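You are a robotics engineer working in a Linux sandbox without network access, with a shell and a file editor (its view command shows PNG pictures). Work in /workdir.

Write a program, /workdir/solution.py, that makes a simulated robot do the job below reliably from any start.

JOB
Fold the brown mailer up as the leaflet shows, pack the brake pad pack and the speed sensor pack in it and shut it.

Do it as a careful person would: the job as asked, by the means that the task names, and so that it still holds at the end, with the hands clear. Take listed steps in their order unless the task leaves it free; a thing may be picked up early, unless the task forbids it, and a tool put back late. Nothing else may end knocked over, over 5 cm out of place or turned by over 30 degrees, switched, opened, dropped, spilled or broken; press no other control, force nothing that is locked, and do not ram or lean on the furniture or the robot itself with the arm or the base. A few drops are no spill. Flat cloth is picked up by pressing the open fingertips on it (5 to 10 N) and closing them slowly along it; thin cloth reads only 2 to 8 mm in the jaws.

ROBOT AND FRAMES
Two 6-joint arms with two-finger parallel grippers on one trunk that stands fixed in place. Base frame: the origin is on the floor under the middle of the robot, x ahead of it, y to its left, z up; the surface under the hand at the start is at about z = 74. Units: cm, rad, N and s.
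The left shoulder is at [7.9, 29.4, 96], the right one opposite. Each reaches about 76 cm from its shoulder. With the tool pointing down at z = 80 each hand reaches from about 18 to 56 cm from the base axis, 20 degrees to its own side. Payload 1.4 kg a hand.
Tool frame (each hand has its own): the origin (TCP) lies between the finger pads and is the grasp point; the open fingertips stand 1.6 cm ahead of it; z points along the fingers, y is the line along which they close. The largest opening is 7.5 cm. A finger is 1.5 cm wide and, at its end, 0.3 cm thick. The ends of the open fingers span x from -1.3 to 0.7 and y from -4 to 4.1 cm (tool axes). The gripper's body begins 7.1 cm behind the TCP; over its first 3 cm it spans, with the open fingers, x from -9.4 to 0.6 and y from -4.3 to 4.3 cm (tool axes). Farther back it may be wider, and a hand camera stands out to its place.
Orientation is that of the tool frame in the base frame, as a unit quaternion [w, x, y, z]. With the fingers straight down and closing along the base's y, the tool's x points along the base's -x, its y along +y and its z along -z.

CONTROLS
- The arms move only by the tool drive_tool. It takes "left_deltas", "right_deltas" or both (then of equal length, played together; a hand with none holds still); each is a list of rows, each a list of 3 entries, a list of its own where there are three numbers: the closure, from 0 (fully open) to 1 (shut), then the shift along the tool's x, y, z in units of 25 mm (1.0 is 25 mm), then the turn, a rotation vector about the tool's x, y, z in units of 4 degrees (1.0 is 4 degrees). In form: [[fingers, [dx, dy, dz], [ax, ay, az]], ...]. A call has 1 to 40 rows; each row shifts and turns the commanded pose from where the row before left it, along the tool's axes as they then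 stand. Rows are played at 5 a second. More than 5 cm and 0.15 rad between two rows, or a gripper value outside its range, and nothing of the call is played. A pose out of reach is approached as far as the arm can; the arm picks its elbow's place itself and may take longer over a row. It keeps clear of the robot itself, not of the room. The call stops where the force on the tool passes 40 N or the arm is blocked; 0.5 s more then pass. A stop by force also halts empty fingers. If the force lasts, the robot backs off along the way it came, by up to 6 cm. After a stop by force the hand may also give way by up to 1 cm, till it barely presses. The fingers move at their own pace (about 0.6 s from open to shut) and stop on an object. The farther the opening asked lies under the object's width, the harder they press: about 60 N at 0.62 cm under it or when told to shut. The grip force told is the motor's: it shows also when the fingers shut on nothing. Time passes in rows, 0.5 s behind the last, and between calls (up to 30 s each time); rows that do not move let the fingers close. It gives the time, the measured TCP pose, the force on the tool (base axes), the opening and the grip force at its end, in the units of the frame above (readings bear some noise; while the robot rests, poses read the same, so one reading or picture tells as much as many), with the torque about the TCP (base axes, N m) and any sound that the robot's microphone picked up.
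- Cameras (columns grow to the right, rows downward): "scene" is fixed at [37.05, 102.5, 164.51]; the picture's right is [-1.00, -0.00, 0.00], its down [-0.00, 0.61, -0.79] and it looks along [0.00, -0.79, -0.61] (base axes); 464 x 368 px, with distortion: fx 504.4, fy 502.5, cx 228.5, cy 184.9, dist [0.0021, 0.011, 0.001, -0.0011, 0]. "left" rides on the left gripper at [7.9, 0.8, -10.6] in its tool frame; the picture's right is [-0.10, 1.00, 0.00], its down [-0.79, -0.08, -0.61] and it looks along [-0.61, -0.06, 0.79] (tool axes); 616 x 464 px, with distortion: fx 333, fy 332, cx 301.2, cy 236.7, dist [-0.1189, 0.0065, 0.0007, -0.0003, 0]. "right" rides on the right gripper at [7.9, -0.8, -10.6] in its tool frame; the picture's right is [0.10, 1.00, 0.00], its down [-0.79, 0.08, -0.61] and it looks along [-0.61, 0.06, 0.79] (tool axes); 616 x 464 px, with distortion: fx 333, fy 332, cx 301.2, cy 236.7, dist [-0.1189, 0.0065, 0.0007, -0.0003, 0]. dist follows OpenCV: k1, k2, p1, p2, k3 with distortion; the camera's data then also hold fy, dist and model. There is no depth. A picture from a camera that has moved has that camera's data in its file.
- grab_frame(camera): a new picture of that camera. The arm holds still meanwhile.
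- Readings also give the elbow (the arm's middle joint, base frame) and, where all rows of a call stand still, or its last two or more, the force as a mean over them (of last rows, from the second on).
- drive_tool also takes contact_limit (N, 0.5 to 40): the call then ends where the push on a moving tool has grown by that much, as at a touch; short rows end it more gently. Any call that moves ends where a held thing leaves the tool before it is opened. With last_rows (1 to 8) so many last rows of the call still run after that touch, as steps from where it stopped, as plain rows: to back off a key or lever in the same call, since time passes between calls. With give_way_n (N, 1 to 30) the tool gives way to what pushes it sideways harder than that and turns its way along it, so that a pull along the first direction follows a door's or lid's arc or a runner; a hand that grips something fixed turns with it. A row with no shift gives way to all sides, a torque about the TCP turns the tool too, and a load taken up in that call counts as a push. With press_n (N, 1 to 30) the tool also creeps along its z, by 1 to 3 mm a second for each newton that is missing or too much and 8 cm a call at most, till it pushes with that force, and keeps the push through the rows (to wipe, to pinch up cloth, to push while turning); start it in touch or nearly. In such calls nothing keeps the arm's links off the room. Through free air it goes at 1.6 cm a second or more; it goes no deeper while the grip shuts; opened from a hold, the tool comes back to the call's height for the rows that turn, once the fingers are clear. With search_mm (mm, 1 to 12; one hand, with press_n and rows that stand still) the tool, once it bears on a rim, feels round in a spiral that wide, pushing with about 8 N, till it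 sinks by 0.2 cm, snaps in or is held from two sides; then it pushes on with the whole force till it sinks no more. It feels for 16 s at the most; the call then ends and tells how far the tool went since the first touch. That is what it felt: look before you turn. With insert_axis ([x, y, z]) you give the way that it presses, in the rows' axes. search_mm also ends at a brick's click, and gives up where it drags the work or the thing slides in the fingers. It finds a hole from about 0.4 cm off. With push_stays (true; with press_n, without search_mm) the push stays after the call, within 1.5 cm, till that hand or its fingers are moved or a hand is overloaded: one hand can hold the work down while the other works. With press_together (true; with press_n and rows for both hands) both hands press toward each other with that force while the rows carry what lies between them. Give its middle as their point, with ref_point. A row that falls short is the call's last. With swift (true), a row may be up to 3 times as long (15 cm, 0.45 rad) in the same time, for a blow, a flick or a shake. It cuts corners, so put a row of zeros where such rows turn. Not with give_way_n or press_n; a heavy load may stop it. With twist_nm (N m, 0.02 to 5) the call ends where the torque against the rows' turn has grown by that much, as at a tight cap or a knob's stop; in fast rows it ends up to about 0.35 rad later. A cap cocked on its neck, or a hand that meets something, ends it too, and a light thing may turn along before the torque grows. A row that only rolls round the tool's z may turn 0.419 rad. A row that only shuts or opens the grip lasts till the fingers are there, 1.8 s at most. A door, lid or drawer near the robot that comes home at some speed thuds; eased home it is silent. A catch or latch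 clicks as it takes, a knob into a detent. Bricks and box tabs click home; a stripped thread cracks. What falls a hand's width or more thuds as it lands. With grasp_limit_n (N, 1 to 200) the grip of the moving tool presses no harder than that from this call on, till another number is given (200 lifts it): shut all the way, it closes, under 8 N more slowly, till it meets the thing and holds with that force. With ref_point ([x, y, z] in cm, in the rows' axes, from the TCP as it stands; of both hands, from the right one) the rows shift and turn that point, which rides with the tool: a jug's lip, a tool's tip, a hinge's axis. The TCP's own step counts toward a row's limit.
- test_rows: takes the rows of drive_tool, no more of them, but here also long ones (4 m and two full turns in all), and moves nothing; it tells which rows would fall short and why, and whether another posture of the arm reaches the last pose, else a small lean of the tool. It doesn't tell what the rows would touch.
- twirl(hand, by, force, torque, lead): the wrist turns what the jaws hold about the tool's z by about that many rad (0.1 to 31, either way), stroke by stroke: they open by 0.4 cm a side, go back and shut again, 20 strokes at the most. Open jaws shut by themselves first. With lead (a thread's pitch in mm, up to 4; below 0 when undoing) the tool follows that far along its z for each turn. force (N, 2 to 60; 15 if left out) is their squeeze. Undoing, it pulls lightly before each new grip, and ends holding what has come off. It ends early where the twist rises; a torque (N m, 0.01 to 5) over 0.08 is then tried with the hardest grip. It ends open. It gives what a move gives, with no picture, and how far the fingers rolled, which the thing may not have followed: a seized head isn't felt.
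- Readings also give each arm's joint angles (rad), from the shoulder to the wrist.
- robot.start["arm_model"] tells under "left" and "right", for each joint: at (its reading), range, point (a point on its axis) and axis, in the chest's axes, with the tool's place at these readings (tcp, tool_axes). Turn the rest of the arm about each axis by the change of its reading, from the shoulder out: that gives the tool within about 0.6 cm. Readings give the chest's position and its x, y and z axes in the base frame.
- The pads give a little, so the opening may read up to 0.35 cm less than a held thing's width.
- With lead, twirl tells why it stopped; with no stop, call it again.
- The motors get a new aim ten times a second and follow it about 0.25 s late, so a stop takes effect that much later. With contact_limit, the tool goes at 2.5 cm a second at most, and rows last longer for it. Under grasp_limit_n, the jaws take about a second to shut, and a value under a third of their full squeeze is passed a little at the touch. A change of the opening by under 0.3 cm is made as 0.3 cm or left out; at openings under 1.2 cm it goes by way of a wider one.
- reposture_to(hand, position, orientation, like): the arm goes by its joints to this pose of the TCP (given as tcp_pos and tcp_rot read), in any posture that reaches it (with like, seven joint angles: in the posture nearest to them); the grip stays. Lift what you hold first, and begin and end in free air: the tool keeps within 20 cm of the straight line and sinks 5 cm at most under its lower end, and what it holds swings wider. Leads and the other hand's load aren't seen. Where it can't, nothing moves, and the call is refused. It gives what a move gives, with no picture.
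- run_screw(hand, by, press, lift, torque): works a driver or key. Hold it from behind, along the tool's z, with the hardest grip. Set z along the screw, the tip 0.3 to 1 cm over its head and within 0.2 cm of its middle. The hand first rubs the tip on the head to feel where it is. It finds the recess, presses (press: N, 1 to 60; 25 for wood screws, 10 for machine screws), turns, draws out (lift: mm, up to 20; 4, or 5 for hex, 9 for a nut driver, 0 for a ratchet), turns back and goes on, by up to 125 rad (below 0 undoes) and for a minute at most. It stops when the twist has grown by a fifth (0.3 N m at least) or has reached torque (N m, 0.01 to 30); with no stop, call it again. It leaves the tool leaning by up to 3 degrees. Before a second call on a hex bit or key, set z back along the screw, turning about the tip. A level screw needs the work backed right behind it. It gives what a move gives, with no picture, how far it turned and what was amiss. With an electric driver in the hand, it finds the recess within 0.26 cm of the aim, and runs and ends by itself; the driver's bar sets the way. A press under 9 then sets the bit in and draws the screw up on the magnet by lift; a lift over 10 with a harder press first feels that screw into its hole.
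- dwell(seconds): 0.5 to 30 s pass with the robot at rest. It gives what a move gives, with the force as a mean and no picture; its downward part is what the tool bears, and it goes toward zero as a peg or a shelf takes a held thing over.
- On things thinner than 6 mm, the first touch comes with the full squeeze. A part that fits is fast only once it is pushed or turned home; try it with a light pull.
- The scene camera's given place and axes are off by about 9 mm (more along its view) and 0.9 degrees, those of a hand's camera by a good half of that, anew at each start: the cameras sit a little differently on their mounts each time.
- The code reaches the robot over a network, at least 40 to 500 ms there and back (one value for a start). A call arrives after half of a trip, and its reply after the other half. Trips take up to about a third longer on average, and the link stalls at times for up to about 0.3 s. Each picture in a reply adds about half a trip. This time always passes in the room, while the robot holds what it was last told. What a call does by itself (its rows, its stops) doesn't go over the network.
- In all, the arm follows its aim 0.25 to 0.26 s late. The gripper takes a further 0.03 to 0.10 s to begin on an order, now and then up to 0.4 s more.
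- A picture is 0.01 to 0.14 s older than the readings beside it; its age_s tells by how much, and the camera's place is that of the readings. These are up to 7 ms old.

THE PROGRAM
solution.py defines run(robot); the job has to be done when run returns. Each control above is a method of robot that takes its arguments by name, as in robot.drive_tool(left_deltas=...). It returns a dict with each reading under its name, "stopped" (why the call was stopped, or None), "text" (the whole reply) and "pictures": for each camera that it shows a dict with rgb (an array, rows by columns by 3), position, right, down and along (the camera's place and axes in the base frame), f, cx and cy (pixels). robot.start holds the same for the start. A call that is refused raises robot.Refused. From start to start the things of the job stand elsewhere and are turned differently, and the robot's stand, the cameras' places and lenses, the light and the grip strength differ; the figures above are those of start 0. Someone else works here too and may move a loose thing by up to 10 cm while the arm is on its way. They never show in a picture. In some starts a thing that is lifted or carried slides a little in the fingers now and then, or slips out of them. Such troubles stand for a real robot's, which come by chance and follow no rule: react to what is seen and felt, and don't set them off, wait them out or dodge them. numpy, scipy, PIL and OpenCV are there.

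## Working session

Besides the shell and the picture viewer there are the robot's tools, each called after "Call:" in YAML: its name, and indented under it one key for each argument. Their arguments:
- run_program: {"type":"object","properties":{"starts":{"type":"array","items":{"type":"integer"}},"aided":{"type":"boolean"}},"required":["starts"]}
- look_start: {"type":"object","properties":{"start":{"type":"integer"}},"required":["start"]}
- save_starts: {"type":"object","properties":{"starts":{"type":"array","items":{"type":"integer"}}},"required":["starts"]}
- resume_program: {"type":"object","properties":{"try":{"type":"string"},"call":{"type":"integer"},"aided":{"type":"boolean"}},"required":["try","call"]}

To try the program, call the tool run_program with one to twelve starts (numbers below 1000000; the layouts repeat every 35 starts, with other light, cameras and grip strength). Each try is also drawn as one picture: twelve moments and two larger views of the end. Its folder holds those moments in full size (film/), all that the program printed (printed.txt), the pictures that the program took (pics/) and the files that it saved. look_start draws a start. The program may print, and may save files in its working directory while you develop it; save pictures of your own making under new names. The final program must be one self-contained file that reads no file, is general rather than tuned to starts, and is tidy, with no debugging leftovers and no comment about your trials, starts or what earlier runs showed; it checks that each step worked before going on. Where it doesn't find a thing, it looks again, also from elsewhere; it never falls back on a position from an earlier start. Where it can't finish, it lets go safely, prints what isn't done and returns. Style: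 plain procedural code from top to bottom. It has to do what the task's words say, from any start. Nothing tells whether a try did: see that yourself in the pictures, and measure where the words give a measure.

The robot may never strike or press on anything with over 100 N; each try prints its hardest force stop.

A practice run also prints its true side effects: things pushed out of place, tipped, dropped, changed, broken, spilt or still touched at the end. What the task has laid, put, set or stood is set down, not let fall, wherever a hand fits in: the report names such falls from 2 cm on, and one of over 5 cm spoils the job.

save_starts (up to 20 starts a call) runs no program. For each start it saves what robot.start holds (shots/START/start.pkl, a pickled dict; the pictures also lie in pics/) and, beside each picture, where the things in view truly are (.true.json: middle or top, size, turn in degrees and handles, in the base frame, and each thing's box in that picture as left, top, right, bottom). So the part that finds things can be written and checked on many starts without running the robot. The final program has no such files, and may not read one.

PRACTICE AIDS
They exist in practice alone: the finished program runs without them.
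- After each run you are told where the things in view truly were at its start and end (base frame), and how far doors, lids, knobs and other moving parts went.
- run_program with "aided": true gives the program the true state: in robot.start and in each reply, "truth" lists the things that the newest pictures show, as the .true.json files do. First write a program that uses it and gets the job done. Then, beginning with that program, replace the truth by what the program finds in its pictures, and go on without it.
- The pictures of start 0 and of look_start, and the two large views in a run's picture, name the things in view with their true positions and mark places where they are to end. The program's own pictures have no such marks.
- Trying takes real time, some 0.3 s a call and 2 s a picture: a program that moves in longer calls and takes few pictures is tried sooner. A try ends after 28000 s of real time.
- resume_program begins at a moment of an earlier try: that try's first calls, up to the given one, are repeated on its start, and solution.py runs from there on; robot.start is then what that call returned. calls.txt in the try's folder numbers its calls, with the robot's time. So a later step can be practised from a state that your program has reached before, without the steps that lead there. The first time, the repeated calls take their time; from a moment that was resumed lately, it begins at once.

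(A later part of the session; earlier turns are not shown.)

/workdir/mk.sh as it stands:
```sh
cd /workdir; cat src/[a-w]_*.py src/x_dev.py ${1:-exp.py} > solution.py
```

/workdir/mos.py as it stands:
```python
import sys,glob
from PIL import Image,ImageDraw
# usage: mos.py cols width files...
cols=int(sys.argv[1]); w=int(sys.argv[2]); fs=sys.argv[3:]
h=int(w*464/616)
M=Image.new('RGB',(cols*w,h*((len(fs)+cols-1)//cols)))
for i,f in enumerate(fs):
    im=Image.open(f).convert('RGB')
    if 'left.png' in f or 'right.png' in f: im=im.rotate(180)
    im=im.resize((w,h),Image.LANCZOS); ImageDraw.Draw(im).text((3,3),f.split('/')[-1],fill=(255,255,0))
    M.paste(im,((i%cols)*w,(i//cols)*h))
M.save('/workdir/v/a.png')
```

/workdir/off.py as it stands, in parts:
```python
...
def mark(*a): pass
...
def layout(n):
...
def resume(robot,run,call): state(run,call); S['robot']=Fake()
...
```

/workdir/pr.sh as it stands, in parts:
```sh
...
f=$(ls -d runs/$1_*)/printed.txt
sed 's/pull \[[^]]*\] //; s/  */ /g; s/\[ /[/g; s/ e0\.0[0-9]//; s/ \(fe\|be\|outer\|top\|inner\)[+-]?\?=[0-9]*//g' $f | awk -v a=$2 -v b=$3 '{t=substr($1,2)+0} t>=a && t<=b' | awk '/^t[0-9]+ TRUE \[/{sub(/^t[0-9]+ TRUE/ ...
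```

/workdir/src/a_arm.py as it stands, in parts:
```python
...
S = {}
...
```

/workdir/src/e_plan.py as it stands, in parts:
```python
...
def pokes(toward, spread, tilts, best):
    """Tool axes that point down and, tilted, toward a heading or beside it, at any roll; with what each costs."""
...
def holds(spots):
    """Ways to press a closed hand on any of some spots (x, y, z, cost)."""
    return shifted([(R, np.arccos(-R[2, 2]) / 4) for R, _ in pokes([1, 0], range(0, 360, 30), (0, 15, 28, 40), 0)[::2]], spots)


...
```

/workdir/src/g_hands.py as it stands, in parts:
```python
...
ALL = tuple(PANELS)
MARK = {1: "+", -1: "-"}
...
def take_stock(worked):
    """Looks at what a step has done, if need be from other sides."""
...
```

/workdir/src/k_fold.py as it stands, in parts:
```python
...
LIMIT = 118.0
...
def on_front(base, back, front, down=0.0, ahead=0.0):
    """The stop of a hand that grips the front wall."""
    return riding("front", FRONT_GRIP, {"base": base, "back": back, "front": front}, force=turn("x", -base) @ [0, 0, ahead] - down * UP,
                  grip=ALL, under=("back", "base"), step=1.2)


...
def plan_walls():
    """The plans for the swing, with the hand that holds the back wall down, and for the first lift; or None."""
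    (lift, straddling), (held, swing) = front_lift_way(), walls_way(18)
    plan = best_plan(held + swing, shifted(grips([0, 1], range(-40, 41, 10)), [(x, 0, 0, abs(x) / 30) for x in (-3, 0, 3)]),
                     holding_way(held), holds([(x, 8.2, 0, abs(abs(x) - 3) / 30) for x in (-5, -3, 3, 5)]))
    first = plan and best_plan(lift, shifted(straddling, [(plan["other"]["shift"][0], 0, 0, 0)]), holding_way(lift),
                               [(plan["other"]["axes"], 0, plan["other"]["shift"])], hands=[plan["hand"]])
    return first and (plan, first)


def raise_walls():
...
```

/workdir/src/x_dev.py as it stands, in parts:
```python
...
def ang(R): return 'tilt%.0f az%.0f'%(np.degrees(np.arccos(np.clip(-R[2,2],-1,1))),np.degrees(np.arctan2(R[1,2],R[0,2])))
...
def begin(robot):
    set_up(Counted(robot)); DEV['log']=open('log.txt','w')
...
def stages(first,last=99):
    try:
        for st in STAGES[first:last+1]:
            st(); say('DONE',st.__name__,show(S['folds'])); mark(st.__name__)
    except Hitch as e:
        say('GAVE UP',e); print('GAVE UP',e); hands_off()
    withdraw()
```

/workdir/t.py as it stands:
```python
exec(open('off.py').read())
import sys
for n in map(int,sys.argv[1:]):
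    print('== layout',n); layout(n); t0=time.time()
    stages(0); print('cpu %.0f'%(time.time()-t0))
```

```bash
cd /workdir; (python3 t.py 1 2 3 4 5 6 7 8 9 10 > /tmp/d1.txt 2>&1 &  python3 t.py 11 12 13 14 15 16 17 18 19 > /tmp/d2.txt 2>&1; wait); cat /tmp/d1.txt /tmp/d2.txt | grep -v "^t[0-9]* plan\|slid\|DONE [fp]\|DONE shut\|carried .*74.3" | cut -c1-150
```

```text
== layout 1
t0 places [ 42.   0. 148.] [ 42.   0. -90.]
t23 carried brake [40. 42. 74.]
t43 carried speed [ 40. -42.  74.]
t162 DONE lay_out 
cpu 15
== layout 2
t0 places [42.  0. 32.] [ 42.   0. -90.]
t25 carried brake [40. 42. 74.]
t44 carried speed [ 40. -42.  74.]
t127 DONE lay_out 
cpu 14
== layout 3
t0 places [ 42.   0. 148.] [ 42.   0. -90.]
t24 carried speed [ 40. -42.  74.]
t105 DONE lay_out 
cpu 14
== layout 4
t0 places [ 42.   0. 148.] [ 42.   0. -90.]
t29 carried brake [40. 42. 74.]
t111 DONE lay_out 
cpu 14
== layout 5
t0 places [42.  0. 32.] [ 42.   0. -90.]
t23 carried brake [40. 42. 74.]
t47 carried speed [ 40. -42.  74.]
t134 DONE lay_out 
cpu 14
== layout 6
t0 places [ 42.   0. 148.] [ 42.   0. -90.]
t28 carried brake [40. 42. 74.]
t48 carried speed [ 37. -48.  74.]
t160 DONE lay_out 
cpu 15
== layout 7
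t0 places [ 42.   0. 148.] [ 42.   0. -90.]
t27 carried brake [ 37. -57.  74.]
t116 DONE lay_out 
cpu 13
== layout 8
t0 places [42.  0. 32.] [ 42.   0. -90.]
t24 carried brake [40. 42. 74.]
t134 DONE lay_out 
cpu 16
== layout 9
t0 places [ 42.   0. 148.] [ 42.   0. -90.]
t24 carried brake [40. 42. 74.]
t47 carried speed [ 40. -42.  74.]
t129 DONE lay_out 
cpu 15
== layout 10
t0 places [42.  0. 32.] [ 42.   0. -90.]
t24 carried brake [40. 42. 74.]
t142 DONE lay_out 
cpu 15
== layout 11
t0 places [42.  0. 32.] [ 42.   0. -90.]
t25 carried brake [40. 42. 74.]
t48 carried speed [ 40. -42.  74.]
t162 DONE lay_out 
cpu 16
== layout 12
t0 places [42.  0. 32.] [ 42.   0. -90.]
t24 carried speed [ 40. -42.  74.]
t108 DONE lay_out 
cpu 14
== layout 13
t0 places [ 42.   0. 148.] [ 42.   0. -90.]
t28 carried speed [ 40. -42.  74.]
t118 DONE lay_out 
t530 carried brake [31. 60. 74.]
cpu 14
== layout 14
t0 places [ 42.   0. 148.] [ 42.   0. -90.]
t23 carried brake [40. 42. 74.]
t43 carried speed [ 40. -42.  74.]
t126 DONE lay_out 
cpu 14
== layout 15
t0 places [ 42.   0. 148.] [ 42.   0. -90.]
t27 carried brake [40. 42. 74.]
t116 DONE lay_out 
t554 carried speed [ 31. -54.  74.]
cpu 13
== layout 16
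t0 places [ 42.   0. 148.] [ 42.   0. -90.]
t24 carried brake [40. 42. 74.]
t43 carried speed [ 40. -42.  74.]
t161 DONE lay_out 
cpu 15
== layout 17
t0 places [42.  0. 32.] [ 42.   0. -90.]
t23 carried brake [40. 42. 74.]
t141 DONE lay_out 
cpu 14
== layout 18
t0 places [42.  0. 32.] [ 42.   0. -90.]
t23 carried speed [ 40. -42.  74.]
t106 DONE lay_out 
cpu 15
== layout 19
t0 places [42.  0. 32.] [ 42.   0. -90.]
t24 carried brake [40. 42. 74.]
t43 carried speed [ 40. -42.  74.]
t154 DONE lay_out 
cpu 16
```

```bash
cd /workdir; cat > exp.py <<'EOF'
def run(robot):
    begin(robot); stages(0)
EOF
sh mk.sh; cat > lg.sh <<'EOF'
# usage: lg.sh RUNDIRPREFIX FROM TO [WIDTH]
for d in runs/$1*; do echo "== $d"; sed 's/  */ /g; s/\[ /[/g; s/ \]/]/g' $d/log.txt | awk -v a=${2:-0} -v b=${3:-99999} '{t=substr($1,2)+0} t>=a && t<=b' | cut -c1-${4:-170}; done
EOF
```

```text
(no output)
```

Call:
run_program:
  starts: [0]
  aided: true

```text
start 0: the program ran to its end; ended at 308 s after 159 calls; force stops 0; side effects: none; picture: runs/071_start0/film.png
truly, at the start (base frame, cm): brown mailer middle [40.3, 8.5, 74.1], turned 168.0 degrees; brake pad pack middle [36.1, 30.3, 74.8], turned 172.0 degrees; brown mailer inside top [40.3, 8.1, 74.3], turned 168.0 degrees; speed sensor pack middle [41.0, -34.0, 74.8], turned -33.0 degrees; brown mailer lid middle [36.9, -8.1, 74.1], turned to -0.0 degrees (shut 90.0, open 0.0); brown mailer right lid wing middle [26.8, -6.1, 74.1], turned to 0.0 degrees (shut 90.0, open 0.0); brown mailer tuck flap middle [35.3, -16.0, 74.1], turned to -0.0 degrees (shut 90.0, open 0.0); brown mailer back wall middle [38.6, 0.1, 74.1], turned to -0.0 degrees (shut 90.0, open 0.0); brown mailer right front ear middle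 [30.8, 19.0, 74.1], turned to -0.0 degrees (shut 90.0, open 0.0); brown mailer right back ear middle [27.4, 2.5, 74.1], turned to 0.0 degrees (shut 90.0, open 0.0); brown mailer front wall middle [42.1, 16.8, 74.1], turned to 0.0 degrees (shut 90.0, open 0.0); brown mailer left lid wing middle [47.0, -10.3, 74.1], turned to 0.0 degrees (shut 90.0, open 0.0); brown mailer right outer wall middle [28.3, 10.9, 74.1], turned to -0.0 degrees (shut 90.0, open 0.0); brown mailer right wall top middle [25.2, 11.6, 74.1], turned to -0.0 degrees (shut 90.0, open 0.0); brown mailer right inner wall middle [22.1, 12.2, 74.1], turned to 0.0 degrees (shut 90.0, open 0.0); brown mailer left back ear middle [49.9, -2.1, 74.1], turned to 0.0 degrees (shut 90.0, open 0.0)
truly, at the end (base frame, cm): brown mailer middle [40.4, 1.8, 74.2], turned 152.0 degrees; brake pad pack middle [40.2, 41.7, 74.8], turned -161.0 degrees; brown mailer inside top [40.3, 1.5, 74.3], turned 152.0 degrees; speed sensor pack middle [39.8, -42.1, 74.8], turned -21.0 degrees; brown mailer tuck flap middle [30.0, -18.2, 83.5], turned to 0.3 degrees (shut 90.0, open 0.0); brown mailer left lid wing middle [42.4, -16.8, 79.7], turned to 1.3 degrees (shut 90.0, open 0.0); brown mailer lid middle [33.3, -11.9, 79.6], turned to -0.1 degrees (shut 90.0, open 0.0); brown mailer right front ear middle [33.5, 13.3, 76.6], turned to 0.0 degrees (shut 90.0, open 0.0); brown mailer left back ear middle [46.9, -10.6, 75.5], turned to 1.2 degrees (shut 90.0, open 0.0); brown mailer right lid wing middle [24.1, -7.2, 79.7], turned to 0.1 degrees (shut 90.0, open 0.0); brown mailer front wall middle [43.7, 8.0, 76.7], turned to 62.9 degrees (shut 90.0, open 0.0); brown mailer back wall middle [36.7, -5.4, 75.6], turned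 to 29.0 degrees (shut 90.0, open 0.0); brown mailer right wall top middle [26.7, 9.0, 74.2], turned to -0.1 degrees (shut 90.0, open 0.0); brown mailer right outer wall middle [29.6, 7.5, 74.2], turned to 0.8 degrees (shut 90.0, open 0.0); brown mailer right inner wall middle [23.9, 10.5, 74.3], turned to -0.3 degrees (shut 90.0, open 0.0); brown mailer left outer wall middle [51.3, -3.8, 74.2], turned to 0.2 degrees (shut 90.0, open 0.0)
truly, parts that move: brown mailer lid turns from 90 (shut) to 0 (open) degrees: -0 at the start, -0.1 to 0.5 on the way, -0.1 at the end; brown mailer right lid wing turns from 90 (shut) to 0 (open) degrees: 0 at the start, 0 to 0.1 on the way, 0.1 at the end; brown mailer tuck flap turns from 90 (shut) to 0 (open) degrees: -0 at the start, -0 to 0.3 on the way, 0.3 at the end; brown mailer back wall turns from 90 (shut) to 0 (open) degrees: -0 at the start, -0.1 to 70.3 on the way, 29 at the end; brown mailer right front ear turns from 90 (shut) to 0 (open) degrees: -0 at the start, -0 to -0 on the way, 0 at the end; brown mailer right back ear turns from 90 (shut) to 0 (open) degrees: 0 at the start, -2.2 to 0.1 on the way, -0.3 at the end; brown mailer front wall turns from 90 (shut) to 0 (open) degrees: 0 at the start, 0 to 117.3 on the way, 62.9 at the end; brown mailer left lid wing turns from 90 (shut) to 0 (open) degrees: 0 at the start, 0 to 1.3 on the way, 1.3 at the end
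raise the front and back walls: the hands find no room for this
raise the front and back walls: the hands find no room for this
raise the front and back walls: the hands find no room for this
GAVE UP could not raise the front and back walls
```

```bash
cd /workdir; sh lg.sh 071
```

```text
== runs/071_start0
t30 obs26 llllllrrrrrr 0.92 [40.3 8.7 168.7] err[-0. 0.2 0.3] 
t30 pack brake (array([36.3, 30.7, 73.9]), -8, np.float64(1.7), np.float64(0.32)) ([36.1, 30.3, 74.8], 172.0)
t30 pack speed (array([41.8, -33.5, 73.8]), -33, np.float64(1.7), np.float64(0.39)) ([41.0, -34.0, 74.8], -33.0)
t30 places [40. 2. 150.3] [42. 0. -90.]
t42 plan left 1.00 [0. 0. 0.] tilt0 az0 
t48 pack brake (array([36.2, 30.5, 73.9]), -8, np.float64(1.7), np.float64(0.14)) ([36.1, 30.3, 74.8], 172.0)
t69 pack brake (array([40.2, 42.1, 73.9]), 19, np.float64(1.7), np.float64(0.15)) ([40.2, 41.7, 74.8], -161.0)
t74 obs51 lr 0.92 [40.2 8.7 168.8] err[-0.1 0.3 0.5] 
t74 MARK set the brake pad pack aside call 51
t74 plan right 1.00 [0. 0. 0.] tilt0 az0 
t80 pack speed (array([41.6, -33.9, 73.9]), 147, np.float64(1.7), np.float64(0.16)) ([41.0, -34.0, 74.8], -33.0)
t93 pack speed (array([40.4, -41.9, 73.9]), -20, np.float64(1.7), np.float64(0.2)) ([39.8, -42.1, 74.8], -21.0)
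t99 obs65 lr 0.93 [40.3 8.8 168.9] err[-0.1 0.3 0.6] 
t99 MARK set the speed sensor pack aside call 65
t99 plan left 1.00 [5. -8. 0.] tilt0 az0 | [-9. 17. 0.] tilt0 az0
t106 obs68 lr 0.91 [40.3 8.8 168.6] err[-0.1 0.4 0.3] 
t116 obs72 lr 0.92 [40.3 8.8 168.6] err[0. 0.3 0.3] 
t146 obs83 lr 0.94 [40.7 2.3 152.] err[0.1 0.3 0.3] 
t146 MARK turn the blank call 83
t212 obs107 lllllrrrrr 0.95 [40.6 2.2 152.] err[0.1 0.2 0.3] 
t212 DONE lay_out 
t212 MARK lay_out call 107
t212 plan left 1.00 [0. 0. 0.] tilt90 az120 | [-3. 8.2 0.] tilt28 az-60
t218 obs110 lr 0.91 [40.7 2.2 152.] err[0.1 0.3 0.4] 
t230 obs117 l 0.68 [40.7 2.2 152.4] err[0.1 0.2 0.7] 
t258 obs135 l 0.71 [40.6 1.9 151.5] err[0. 0. -0.2] back=17/17 outer-=0/3 base=17/17 
t302 obs153 lr 0.92 [40.5 2.1 152.8] err[0. 0.2 0.4] front=63/63 back=29/29 
t302 MARK raise the front and back walls call 153
t302 obs155 lr 0.92 [40.5 2.1 152.8] err[0. 0.3 0.3] front=63/63 back=29/29 
t302 MARK raise the front and back walls call 155
t302 obs157 lr 0.92 [40.5 2.1 152.8] err[0. 0.3 0.3] front=63/63 back=29/29 
t302 MARK raise the front and back walls call 157
t302 obs159 lr 0.92 [40.5 2.1 152.8] err[0. 0.3 0.3] front=63/63 back=29/29 
t302 MARK raise the front and back walls call 159
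t302 GAVE UP could not raise the front and back walls
```

View /workdir/runs/071_start0/film.png

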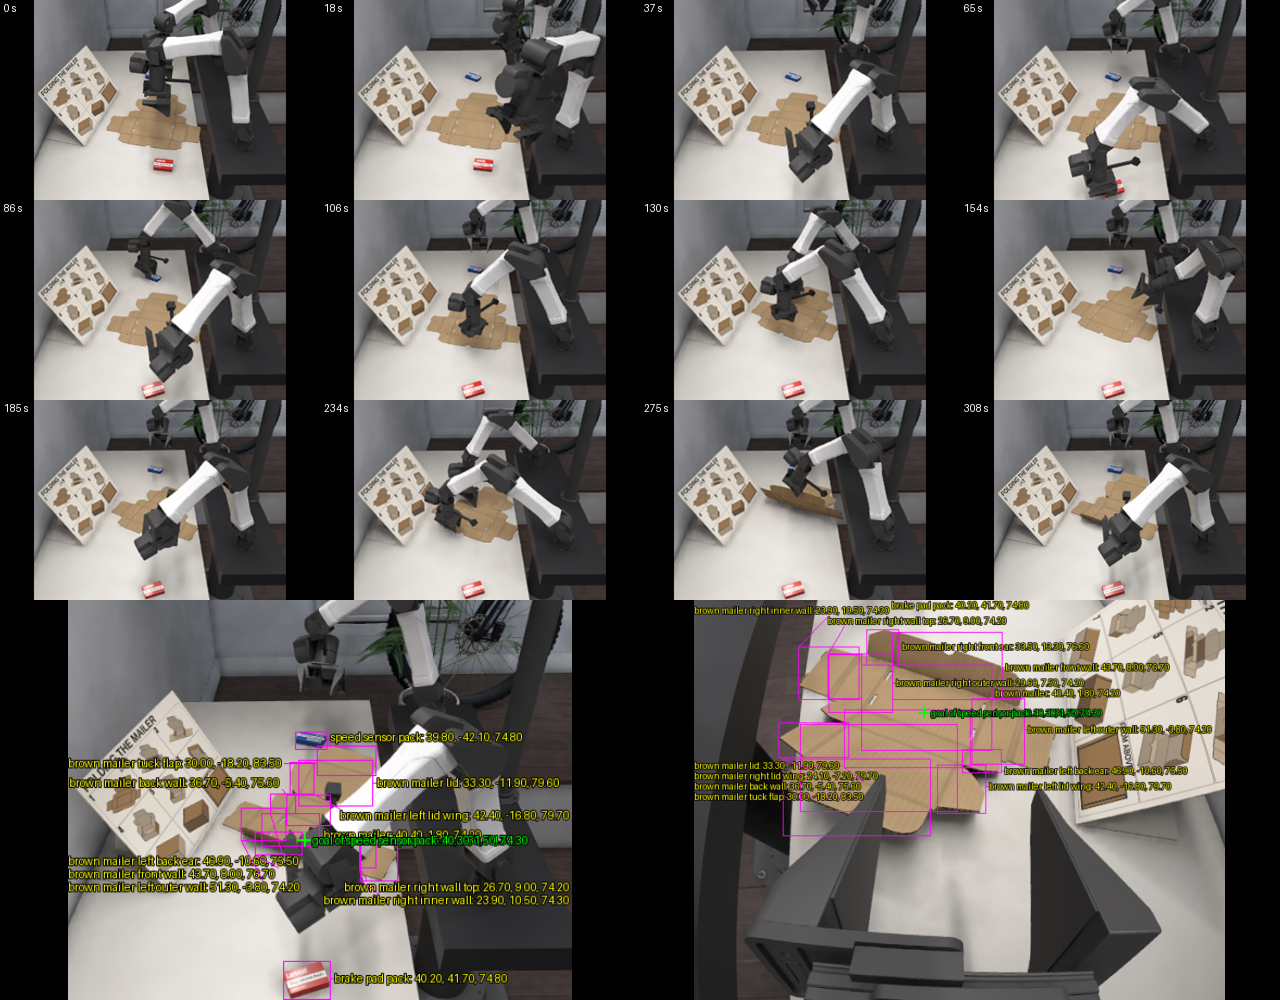

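```bash
cd /workdir; ls old/src_070; grep -n "def raise_walls" -B45 -A40 old/src_070/*fold*.py | cut -d- -f3- | cut -c1-190 | sed -n 20,100p; sed -n 135,153p runs/071_start0/calls.txt | cut -c1-150
```

```text
a_arm.py
d_model.py
e_plan.py
f_cam.py
g_steps.py
h_more.py
i_lid.py
j_find.py
x_dev.py
135 258.6 s grab_frame
136 260.6 s drive_tool
137 261.4 s drive_tool
138 262.3 s drive_tool
139 264.4 s drive_tool
140 267.9 s drive_tool
141 269.9 s drive_tool
142 271.4 s drive_tool
143 275.4 s drive_tool
144 279.3 s drive_tool
145 288.0 s drive_tool
146 290.2 s drive_tool
147 292.7 s drive_tool
148 293.5 s drive_tool
149 295.4 s drive_tool
150 296.8 s drive_tool
151 301.5 s drive_tool
152 301.6 s grab_frame
153 301.8 s grab_framegrep: old/src_070/*fold*.py: No such file or directory
```

```bash
cd /workdir; grep -n "def raise_walls" -B32 -A45 old/src_070/g_steps.py | cut -c1-200; ls runs/071_start0/film runs/071_start0/pics | head -30
```

```text
76-        folds = {"base": angle, "back": angle, "front": 4.3 * lift}
77-        force = turn("x", -angle) @ [0, push, lift]
78-        way.append(stop(on_panel("front", edge, dict(FLAT, **folds)) + pad - edge, force=force, step=0.4 + angle / 80, folds=folds, **more))
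79-        if push == 12:
80-            way[-1].update(pause=0.2, near=2.0)
81-    way.append(stop(way[-1]["tip"] - 2 * inward + UP, folds=folds, **more))
82-    return way, straddles(across, range(-30, 31, 10))
83-
84-
85-FRONT_GRIP = [0, -7.8, MID]
86-
87-
88-def on_front(base, back, front, down=0.0, ahead=0.0, **more):
89-    """The stop of a hand that grips the front wall."""
90-    folds = {"base": base, "back": back, "front": front}
91-    more = dict(dict(grip=ALL, under=("back", "base"), step=1.2), **more)
92-    return riding("front", FRONT_GRIP, folds, force=turn("x", -base) @ [0, 0, ahead] - down * UP, **more)
93-
94-
95-def walls_way(raised):
96-    """The raised front wall is gripped, swung over the back crease and back, and then folded over its own."""
97-    R, folds = turn("x", -35), {"base": raised, "back": raised}
98-    middle = on_panel("front", [0, -9.6, MID], dict(FLAT, **folds))
99-    more = dict(opening=5.0, under=("back", "base"), folds=folds)
100-    reach = [stop(middle - 4 * R[:, 1], R, **more), stop(middle + 1.8 * R[:, 1], R, exact=0.15, grip=ALL, **more)]
101-    held = [on_front(a, a, f, ahead=3) for a, f in ((20, 15), (40, 5), (60, 0))] + [on_front(78, 78, 0, down=10, ahead=3)]
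102-    over = [on_front(a, a, 0, down=12, ahead=3) for a in (92, 106, LIMIT)]
103-    back = [on_front(100, 100, 0, 8), on_front(82, 82, 0, 4), on_front(66, 66, 0, 2), on_front(45, 66, 5), on_front(22, 66, 20),
104-            on_front(0, 66, 45, 4)] + [on_front(0, 66, a, 6) for a in (70, 95, LIMIT)]
105-    return reach, held, over, back
106-
107-
108:def raise_walls():
109-    lift, straddling = front_lift_way()
110-    reach, held, over, back = walls_way(18)
111-    spots = [(x, 8.2, 0, abs(abs(x) - 3) / 30) for x in (-5, -3, 3, 5)]
112-    plan = choose(reach + held + over + back, shifted(grips([0, 1], range(-40, 41, 10)), [(x, 0, 0, abs(x) / 30) for x in (-3, 0, 3)]),
113-                  holding_way(reach + held), holds(spots))
114-    hand, holder = plan["hand"], plan["other"]
115-    first = choose(lift, shifted(straddling, [(holder["shift"][0], 0, 0, 0)]), holding_way(lift),
116-                   [(holder["axes"], 0, holder["shift"])], hands=[hand])
117-    press(holder, 20)
118-    lift = in_room(first, lift)
119-    travel(hand, lift[0])
120-    if not move(hand, lift[1:]):
121-        raise Hitch('the pad slipped')
122-    observe('lifted')
123-    reach = in_room(plan, walls_way(S["folds"]["back"])[0])
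124-    travel(hand, reach[0])
125-    move(hand, reach[1:])
126-    jaws(hand, 0, 4)
127-    move(hand, in_room(plan, held))
128-    peek('held')
129-    S["folds"].update(held[-1]["folds"])
130-    let_go(OTHER[hand])
131-    withdraw([OTHER[hand]])
132-    move(hand, in_room(plan, over))
133-    peek('over')
134-    wait(15)
135-    move(hand, in_room(plan, back))
136-    peek('front')
137-    wait(15)
138-    move(hand, in_room(plan, [on_front(0, 66, 92, 4), on_front(0, 66, 68)]))
139-    return plan
runs/071_start0/film:
00_0s.png
01_18s.png
02_37s.png
03_65s.png
04_86s.png
05_106s.png
06_130s.png
07_154s.png
08_185s.png
09_234s.png
10_275s.png
11_308s.png

runs/071_start0/pics:
000_left.json
000_left.png
000_right.json
000_right.png
000_scene.json
000_scene.png
005_left.json
005_left.png
007_left.json
007_left.png
010_left.json
010_left.png
012_left.json
012_left.png
014_left.json
```

```bash
cd /workdir; python3 mos.py 2 640 runs/071_start0/film/09_234s.png runs/071_start0/film/10_275s.png; ls runs | tr '\n' ' '; grep -l "raise\|held" runs/*/printed.txt | tail -8
```

```text
002_start0 003_start0 004_start0 005_start0 006_start0 007_start0 007_start10 008_start0 009_start0 010_start0 011_start0 012_start0 013_start0 014_start0 015_start10 016_start10 017_start0 018_start0 019_start0 020_start0 021_start0 022_start0 023_start0 024_start0 025_start0 026_start0 027_start0 028_start0 029_start0 030_start0 031_start0 032_start0 033_start0 034_start0 035_start0 036_start0 037_start0 038_start0 039_start0 040_start0 041_start0 042_start0 043_start0 044_start0 045_start0 046_start0 047_start0 048_start0 049_start0 050_start0 051_start0 052_start0 053_start0 054_start0 055_start0 056_start0 057_start0 058_start0 059_start0 060_start0 061_start0 062_start0 063_start0 064_start0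 065_start0 066_start0 067_start0 068_start7 069_start7 070_start13 070_start17 070_start2 070_start4 070_start9 071_start0 runs/058_start0/printed.txt
runs/061_start0/printed.txt
runs/063_start0/printed.txt
runs/064_start0/printed.txt
runs/065_start0/printed.txt
runs/066_start0/printed.txt
runs/070_start13/printed.txt
runs/071_start0/printed.txt
```

View /workdir/v/a.png

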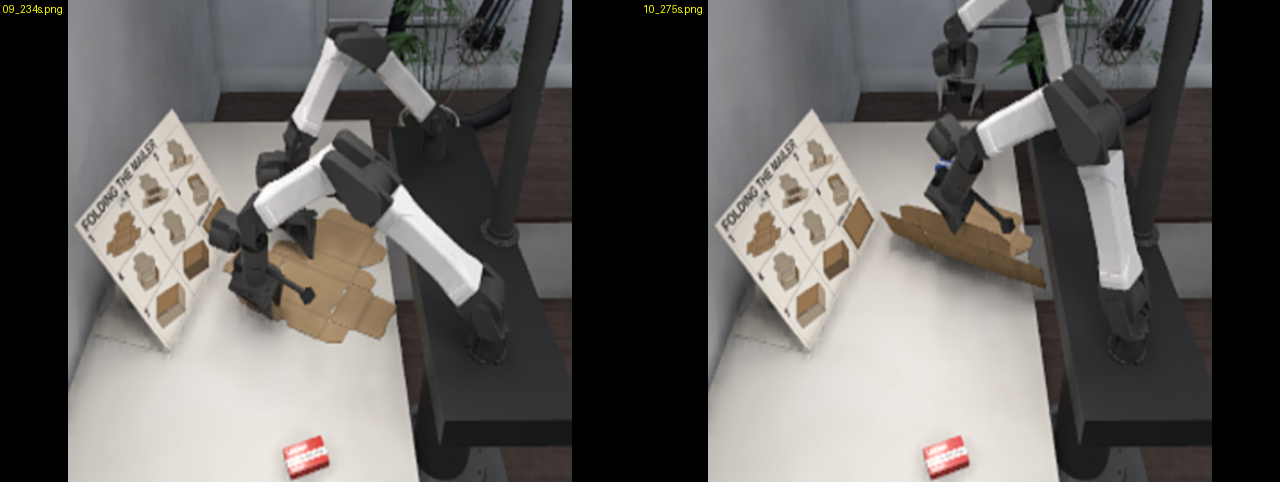

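```bash
cd /workdir; cat > exp.py <<'EOF'
_ww=walls_way
def run(robot):
    resume(robot,71,107)
    global go
    _go=go
    def go(plan,way):
        if len(way)>6 and way[-1].get('grip')==ALL: S.update(verbose=3,cam=('scene',),only=plan['hand'])
        _go(plan,way); S['verbose']=0
    raise_walls(); take_stock({"back": range(0, 96, 5), "front": range(0, 96, 5)})
EOF
sh mk.sh
```

```text
(no output)
```

Call:
resume_program:
  try: "071_start0"
  call: 107
  aided: true

```text
start 0: the program ran to its end; ended at 317 s after 82 calls; force stops 0; side effects: none; picture: runs/072_start0/film.png
truly, at the start (base frame, cm): brown mailer middle [40.3, 8.5, 74.1], turned 168.0 degrees; brake pad pack middle [36.1, 30.3, 74.8], turned 172.0 degrees; brown mailer inside top [40.3, 8.1, 74.3], turned 168.0 degrees; speed sensor pack middle [41.0, -34.0, 74.8], turned -33.0 degrees; brown mailer lid middle [36.9, -8.1, 74.1], turned to -0.0 degrees (shut 90.0, open 0.0); brown mailer right lid wing middle [26.8, -6.1, 74.1], turned to 0.0 degrees (shut 90.0, open 0.0); brown mailer tuck flap middle [35.3, -16.0, 74.1], turned to -0.0 degrees (shut 90.0, open 0.0); brown mailer back wall middle [38.6, 0.1, 74.1], turned to -0.0 degrees (shut 90.0, open 0.0); brown mailer right front ear middle [30.8, 19.0, 74.1], turned to -0.0 degrees (shut 90.0, open 0.0); brown mailer right back ear middle [27.4, 2.5, 74.1], turned to 0.0 degrees (shut 90.0, open 0.0); brown mailer front wall middle [42.1, 16.8, 74.1], turned to 0.0 degrees (shut 90.0, open 0.0); brown mailer left lid wing middle [47.0, -10.3, 74.1], turned to 0.0 degrees (shut 90.0, open 0.0); brown mailer right outer wall middle [28.3, 10.9, 74.1], turned to -0.0 degrees (shut 90.0, open 0.0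); brown mailer right wall top middle [25.2, 11.6, 74.1], turned to -0.0 degrees (shut 90.0, open 0.0); brown mailer right inner wall middle [22.1, 12.2, 74.1], turned to 0.0 degrees (shut 90.0, open 0.0); brown mailer left back ear middle [49.9, -2.1, 74.1], turned to 0.0 degrees (shut 90.0, open 0.0)
truly, at the end (base frame, cm): brown mailer middle [40.4, 1.7, 74.2], turned 152.0 degrees; brake pad pack middle [40.2, 41.7, 74.8], turned -161.0 degrees; brown mailer inside top [40.2, 1.4, 74.3], turned 152.0 degrees; speed sensor pack middle [39.8, -42.1, 74.8], turned -21.0 degrees; brown mailer tuck flap middle [30.0, -18.2, 83.6], turned to 0.3 degrees (shut 90.0, open 0.0); brown mailer left lid wing middle [42.4, -16.9, 79.7], turned to 1.3 degrees (shut 90.0, open 0.0); brown mailer lid middle [33.2, -12.0, 79.7], turned to -0.2 degrees (shut 90.0, open 0.0); brown mailer right front ear middle [33.4, 13.2, 76.6], turned to 0.0 degrees (shut 90.0, open 0.0); brown mailer left back ear middle [46.9, -10.7, 75.6], turned to 1.2 degrees (shut 90.0, open 0.0); brown mailer right lid wing middle [24.1, -7.3, 79.7], turned to 0.1 degrees (shut 90.0, open 0.0); brown mailer front wall middle [43.6, 7.9, 76.7], turned to 63.0 degrees (shut 90.0, open 0.0); brown mailer back wall middle [36.6, -5.5, 75.6], turned to 29.3 degrees (shut 90.0, open 0.0); brown mailer right wall top middle [26.7, 8.9, 74.2], turned to -0.0 degrees (shut 90.0, open 0.0); brown mailer right outer wall middle [29.6, 7.4, 74.2], turned to 0.8 degrees (shut 90.0, open 0.0); brown mailer right inner wall middle [23.9, 10.4, 74.3], turned to -0.2 degrees (shut 90.0, open 0.0); brown mailer left outer wall middle [51.3, -3.9, 74.2], turned to 0.1 degrees (shut 90.0, open 0.0)
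truly, parts that move: brown mailer lid turns from 90 (shut) to 0 (open) degrees: -0 at the start, -0.2 to 0.4 on the way, -0.2 at the end; brown mailer right lid wing turns from 90 (shut) to 0 (open) degrees: 0 at the start, 0 to 0.1 on the way, 0.1 at the end; brown mailer tuck flap turns from 90 (shut) to 0 (open) degrees: -0 at the start, -0 to 0.3 on the way, 0.3 at the end; brown mailer back wall turns from 90 (shut) to 0 (open) degrees: -0 at the start, -0.1 to 70.7 on the way, 29.3 at the end; brown mailer right front ear turns from 90 (shut) to 0 (open) degrees: -0 at the start, -0 to -0 on the way, 0 at the end; brown mailer right back ear turns from 90 (shut) to 0 (open) degrees: 0 at the start, -1.5 to 0.1 on the way, -0.5 at the end; brown mailer front wall turns from 90 (shut) to 0 (open) degrees: 0 at the start, 0 to 117.4 on the way, 63 at the end; brown mailer left lid wing turns from 90 (shut) to 0 (open) degrees: 0 at the start, 0 to 1.4 on the way, 1.3 at the end
```

```bash
cd /workdir; sh lg.sh 072 | awk '/ TRUE /{sub(/^t[0-9]+ TRUE/,"");printf " =>%s",$0;next}{printf "\n%s",$0}END{print ""}'
```

```text
== runs/072_start0
t214 plan left 1.00 [0. 0. 0.] tilt90 az120 | [-3. 8.2 0.] tilt28 az-60
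t219 obs111 lr 0.90 [40.7 2.2 152.] err[0.2 0.3 0.4] 
t231 obs118 l 0.67 [40.7 2.2 152.2] err[0.1 0.2 0.6] 
t259 obs136 l 0.75 [40.5 1.8 151.6] err[0. -0.1 -0.2] back=16/17 base=16/17 
t260 [0. -12.3 6.6] l tip [-0. -12.3 6.9] F [7. 5. 3.1] op 5.02
t264 [0. -7.5 3.3] l tip [0.1 -7.5 3.4] F [7. 4.3 3.7] op 5.02 => [40.5 1.9 151.8] base=17 back=17 outer+=3 outer-=3
t266 [0. -7.5 3.3] l tip [0.2 -7.3 3.5] F [-6.5 -4.1 0.9] op 0.34 => [40.5 1.9 151.8] base=13 front=19 back=13
t268 [0. -6.7 5.2] l tip [0.1 -6.3 6.2] F [-5. -4.1 -5.4] op 0.19 => [40.5 1.9 151.8] base=26 front=8 back=26
t270 [0. -4.5 8.9] l tip [0.1 -4. 9.4] F [-6.9 -3.8 -4.5] op 0.22 => [40.5 1.9 151.9] base=43 back=43
t271 [-0. -1.1 11.8] l tip [0. -1.2 11.8] F [-0.9 -3.1 -6.9] op 0.22 => [40.5 1.9 152.] base=59 back=59
t273 [-0. 2.9 13.3] l tip [0.3 1.4 12.7] F [5.7 -7.2 7.4] op 0.22 => [40.5 1.9 151.9] base=70 front=11 back=70 be-=-2
t282 [0. 6.1 13.6] l tip [1.1 7.5 11.] F [7.3 -5.3 1.8] op 0.22 => [35.8 -5.4 152.1] base=53 front=38 back=52
t284 [0. 9.4 13.1] l tip [1.4 11.6 9.6] F [5.9 -6.3 0.9] op 0.22 => [33. -9.9 150.3] base=43 front=59 back=42 outer+=-8 top+?=3 inner+=-3
t286 [0. 12. 12.] l tip [1.9 15.1 7.3] F [9. -8.3 0.8] op 0.19 => [29.9 -14.1 150.5] base=27 front=84 back=31 outer+=-5 top+?=17 inner+=-2
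t289 [0. 8. 13.4] l tip [1.9 7.5 10.2] F [-9.9 7.1 -0.1] op 0.19 => [33.7 -6.5 149.9] base=41 front=63 back=36 outer+=-9 top+?=29 inner+=-5
t291 [-0. 3.8 13.5] l tip [1.5 2.7 11.5] F [-10.1 3.6 -0.4] op 0.19 => [36.3 -2.8 150.7] base=44 front=45 back=34 outer+=-2 top+?=34 inner+=-2
t293 [0. 0.2 12.4] l tip [1.1 -0.9 11.3] F [-10.5 0.9 -0.8] op 0.19 => [38.3 -0.4 151.8] front=30 back=32 top+?=27
t294 [0. -3.7 9.8] l tip [0.4 -4.5 9.4] F [1.3 0.5 3.5] op 0.19 => [40.1 1.1 152.9] base=40 front=26 top+=-2
t296 [0. -6.4 5.8] l tip [0.4 -6.6 5.3] F [8.2 3.9 2.6] op 0.19 => [40.6 1.8 152.9] base=20
t298 [-0. -7.2 1.7] l tip [0.5 -7.3 1.4] F [8.7 2.6 10.] op 0.19 => [40.4 2. 153.1] front=46 back=30
t300 [0. -6.4 2.2] l tip [0.7 -6.3 1.8] F [-7.9 -0.7 1.9] op 0.22 => [40.1 1.7 152.7] front=69
t301 [0. -5.5 2.3] l tip [1.1 -4.8 1.9] F [8.6 0. 7.6] op 0.22 => [39.2 1.5 150.6] front=94
t304 [-0. -4.6 2.] l tip [0.8 -4.2 1.8] F [8.4 -2.1 9.5] op 0.19 => [39.4 1.4 150.] front=117
t306 [0. -5.6 2.3] l tip [0.9 -5.8 2.] F [-7.7 0.4 2.4] op 0.19 => [39.9 2. 151.6] front=92
t308 [-0. -6.5 2.1] l tip [0.6 -6.9 2.] F [7.3 0.6 3.5] op 0.19 => [40.4 1.9 152.6] front=68
t316 obs189 lr 0.92 [40.5 2. 152.9] err[0. 0.2 0.4] front=63/63 back=29/29 
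```

```bash
cd /workdir; python3 - <<'EOF'
s=open('src/k_fold.py').read()
s=s.replace('''    held = [on_front(a, a, f, ahead=3) for a, f in ((20, 15), (40, 5), (60, 0))] + [on_front(78, 78, 0, down=10, ahead=3)]
    swing = [on_front(a, a, 0, down=12, ahead=3) for a in (92, 106, LIMIT)]
''','''    held = [on_front(a, a, f, ahead=2) for a, f in ((20, 15), (40, 5), (60, 0))] + [on_front(76, 76, 0, 4, 4.5), on_front(88, 88, 0, 15, 4.5)]
    swing = [on_front(a, a, f, 15, push) for a, f, push in ((97, 5, 2), (108, 8, -1), (LIMIT, 8, -4))]
''')
s=s.replace('''holds([(x, 8.2, 0, abs(abs(x) - 3) / 30) for x in (-5, -3, 3, 5)]))''','''holds([(x, y, 0, abs(abs(x) - 3) / 30) for x in (-5, -3, 3, 5) for y in (8.4, 9.2)]))''')
open('src/k_fold.py','w').write(s)
s=open('src/e_plan.py').read()
s=s.replace("pokes([1, 0], range(0, 360, 30), (0, 15, 28, 40), 0)[::2]], spots)","pokes([1, 0], range(0, 360, 30), (0, 15, 28, 40, 50), 0)[::2]], spots)")
open('src/e_plan.py','w').write(s)
EOF
cat > t.py <<'EOF'
exec(open('off.py').read())
layout(0); S['packs']={}
for x,y in ((40,2),(42,0),(38,8),(46,0),(44,-6),(42,12)):
    row=[]
    for d in (-20,-10,0,10,20):
        S['box']=np.array([x,y,148+1.15*y+d]); p=plan_walls()
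        row.append('%.2f/%.2f %s%s'%(p[0]['score'],p[1]['score'],ang(p[0]['other']['axes'])[4:6],p[0]['other']['shift'][:2].round(1)) if p else '-')
    print(x,y,' | '.join(row))
EOF
time python3 t.py
```

```text
40 2 0.32/1.00 28[-3.   8.4] | 1.00/1.00 28[-3.   8.4] | 0.85/1.00 28[-3.   8.4] | 0.59/1.00 28[-3.   9.2] | 0.02/1.00 15[-3.   9.2]
42 0 0.44/1.00 28[-3.   8.4] | 1.00/1.00 28[-3.   9.2] | 1.00/1.00 28[-3.   9.2] | 0.43/1.00 15[-3.   9.2] | -
38 8 0.65/1.00 28[-3.   9.2] | 1.00/1.00 28[-3.   9.2] | 1.00/1.00 28[-3.   9.2] | 1.00/1.00 28[-3.   8.4] | 0.43/1.00 15[-3.   9.2]
46 0 - | 1.00/1.00 28[-3.   9.2] | 1.00/1.00 28[-3.   9.2] | 1.00/1.00 28[-3.   8.4] | -
44 -6 - | 0.57/1.00 28[-3.   9.2] | 1.00/1.00 28[-3.   8.4] | 0.59/1.00 28[-3.   8.4] | -
42 12 0.87/1.00 28[-3.   8.4] | 1.00/1.00 28[-3.   8.4] | 1.00/1.00 28[-3.   9.2] | 1.00/1.00 28[-3.   8.4] | 1.00/1.00 40[3.  8.4]
real	0m38.615s
user	0m36.877s
sys	0m1.164s
```

```bash
cd /workdir; cat > exp.py <<'EOF'
def run(robot):
    resume(robot,71,107)
    global go
    _go=go
    def go(plan,way):
        if len(way)>6 and way[-1].get('grip')==ALL: S.update(verbose=3,cam=('scene',),only=plan['hand'])
        _go(plan,way); S['verbose']=0
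    raise_walls(); take_stock({"back": range(0, 96, 5), "front": range(0, 96, 5)}); go=_go
    mark('walls'); stages(1)
EOF
cat > lg.sh <<'EOF'
# usage: lg.sh RUNDIRPREFIX FROM TO [WIDTH]
for d in runs/$1*; do echo -n "== $d"; sed 's/np.float64//g; s/array//g; s/  */ /g; s/\[ /[/g; s/ \]/]/g' $d/log.txt | awk -v a=${2:-0} -v b=${3:-99999} '{t=substr($1,2)+0} t>=a && t<=b' | awk '/ TRUE /{sub(/^t[0-9]+ TRUE/,"");printf " =>%s",$0;next}/ MARK /{printf " M%s",$NF;next}{printf "\n%s",$0}END{print ""}' | cut -c1-${4:-170}; done
EOF
sh mk.sh
```

```text
(no output)
```

Call:
resume_program:
  try: "071_start0"
  call: 107
  aided: true

```text
start 0: the program ran to its end; ended at 553 s after 182 calls; force stops 0; side effects: none; picture: runs/073_start0/film.png
truly, at the start (base frame, cm): brown mailer middle [40.3, 8.5, 74.1], turned 168.0 degrees; brake pad pack middle [36.1, 30.3, 74.8], turned 172.0 degrees; brown mailer inside top [40.3, 8.1, 74.3], turned 168.0 degrees; speed sensor pack middle [41.0, -34.0, 74.8], turned -33.0 degrees; brown mailer lid middle [36.9, -8.1, 74.1], turned to -0.0 degrees (shut 90.0, open 0.0); brown mailer right lid wing middle [26.8, -6.1, 74.1], turned to 0.0 degrees (shut 90.0, open 0.0); brown mailer tuck flap middle [35.3, -16.0, 74.1], turned to -0.0 degrees (shut 90.0, open 0.0); brown mailer back wall middle [38.6, 0.1, 74.1], turned to -0.0 degrees (shut 90.0, open 0.0); brown mailer right front ear middle [30.8, 19.0, 74.1], turned to -0.0 degrees (shut 90.0, open 0.0); brown mailer right back ear middle [27.4, 2.5, 74.1], turned to 0.0 degrees (shut 90.0, open 0.0); brown mailer front wall middle [42.1, 16.8, 74.1], turned to 0.0 degrees (shut 90.0, open 0.0); brown mailer left lid wing middle [47.0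, -10.3, 74.1], turned to 0.0 degrees (shut 90.0, open 0.0); brown mailer right outer wall middle [28.3, 10.9, 74.1], turned to -0.0 degrees (shut 90.0, open 0.0); brown mailer right wall top middle [25.2, 11.6, 74.1], turned to -0.0 degrees (shut 90.0, open 0.0); brown mailer right inner wall middle [22.1, 12.2, 74.1], turned to 0.0 degrees (shut 90.0, open 0.0); brown mailer left back ear middle [49.9, -2.1, 74.1], turned to 0.0 degrees (shut 90.0, open 0.0)
truly, at the end (base frame, cm): brown mailer middle [41.4, -0.6, 74.1], turned -90.0 degrees; brake pad pack middle [40.2, 41.7, 74.8], turned -161.0 degrees; brown mailer inside top [41.8, -0.6, 74.3], turned -90.0 degrees; speed sensor pack middle [39.8, -42.1, 74.8], turned -21.0 degrees; brown mailer right inner wall middle [41.4, -19.3, 74.2], turned to 1.0 degrees (shut 90.0, open 0.0); brown mailer left inner wall middle [41.3, 18.0, 74.2], turned to -0.0 degrees (shut 90.0, open 0.0); brown mailer left front ear middle [35.1, 10.8, 76.9], turned to -9.9 degrees (shut 90.0, open 0.0); brown mailer right wall top middle [41.4, -16.1, 74.2], turned to -1.0 degrees (shut 90.0, open 0.0); brown mailer right lid wing middle [53.8, -10.9, 83.3], turned to 0.3 degrees (shut 90.0, open 0.0); brown mailer left lid wing middle [53.7, 9.7, 83.3], turned to 1.2 degrees (shut 90.0, open 0.0); brown mailer left wall top middle [41.3, 14.9, 74.2], turned to -0.0 degrees (shut 90.0, open 0.0); brown mailer right front ear middle [38.0, -9.5, 77.1], turned to 92.4 degrees (shut 90.0, open 0.0); brown mailer right back ear middle [46.7, -9.7, 77.9], turned to 87.8 degrees (shut 90.0, open 0.0); brown mailer right outer wall middle [41.4, -12.9, 74.2], turned to 0.1 degrees (shut 90.0, open 0.0); brown mailer left outer wall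 middle [41.3, 11.6, 74.2], turned to 0.3 degrees (shut 90.0, open 0.0); brown mailer left back ear middle [48.6, 10.9, 76.4], turned to 1.2 degrees (shut 90.0, open 0.0)
truly, parts that move: brown mailer lid turns from 90 (shut) to 0 (open) degrees: -0 at the start, -0 to 0.6 on the way, -0 at the end; brown mailer right lid wing turns from 90 (shut) to 0 (open) degrees: 0 at the start, 0 to 0.4 on the way, 0.3 at the end; brown mailer tuck flap turns from 90 (shut) to 0 (open) degrees: -0 at the start, -0 to 0.3 on the way, 0.3 at the end; brown mailer back wall turns from 90 (shut) to 0 (open) degrees: -0 at the start, -0 to 135.5 on the way, 53.7 at the end; brown mailer right front ear turns from 90 (shut) to 0 (open) degrees: -0 at the start, -25.3 to 167.4 on the way, 92.4 at the end; brown mailer right back ear turns from 90 (shut) to 0 (open) degrees: 0 at the start, 0 to 159.6 on the way, 87.8 at the end; brown mailer front wall turns from 90 (shut) to 0 (open) degrees: 0 at the start, -16.2 to 147.7 on the way, 85.9 at the end; brown mailer left lid wing turns from 90 (shut) to 0 (open) degrees: 0 at the start, 0 to 1.3 on the way, 1.2 at the end
fold the back ear: the hands find no room for this
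fold the back ear: the hands find no room for this
fold the back ear: the hands find no room for this
fold the back ear: the hands find no room for this
GAVE UP could not fold the back ear
```

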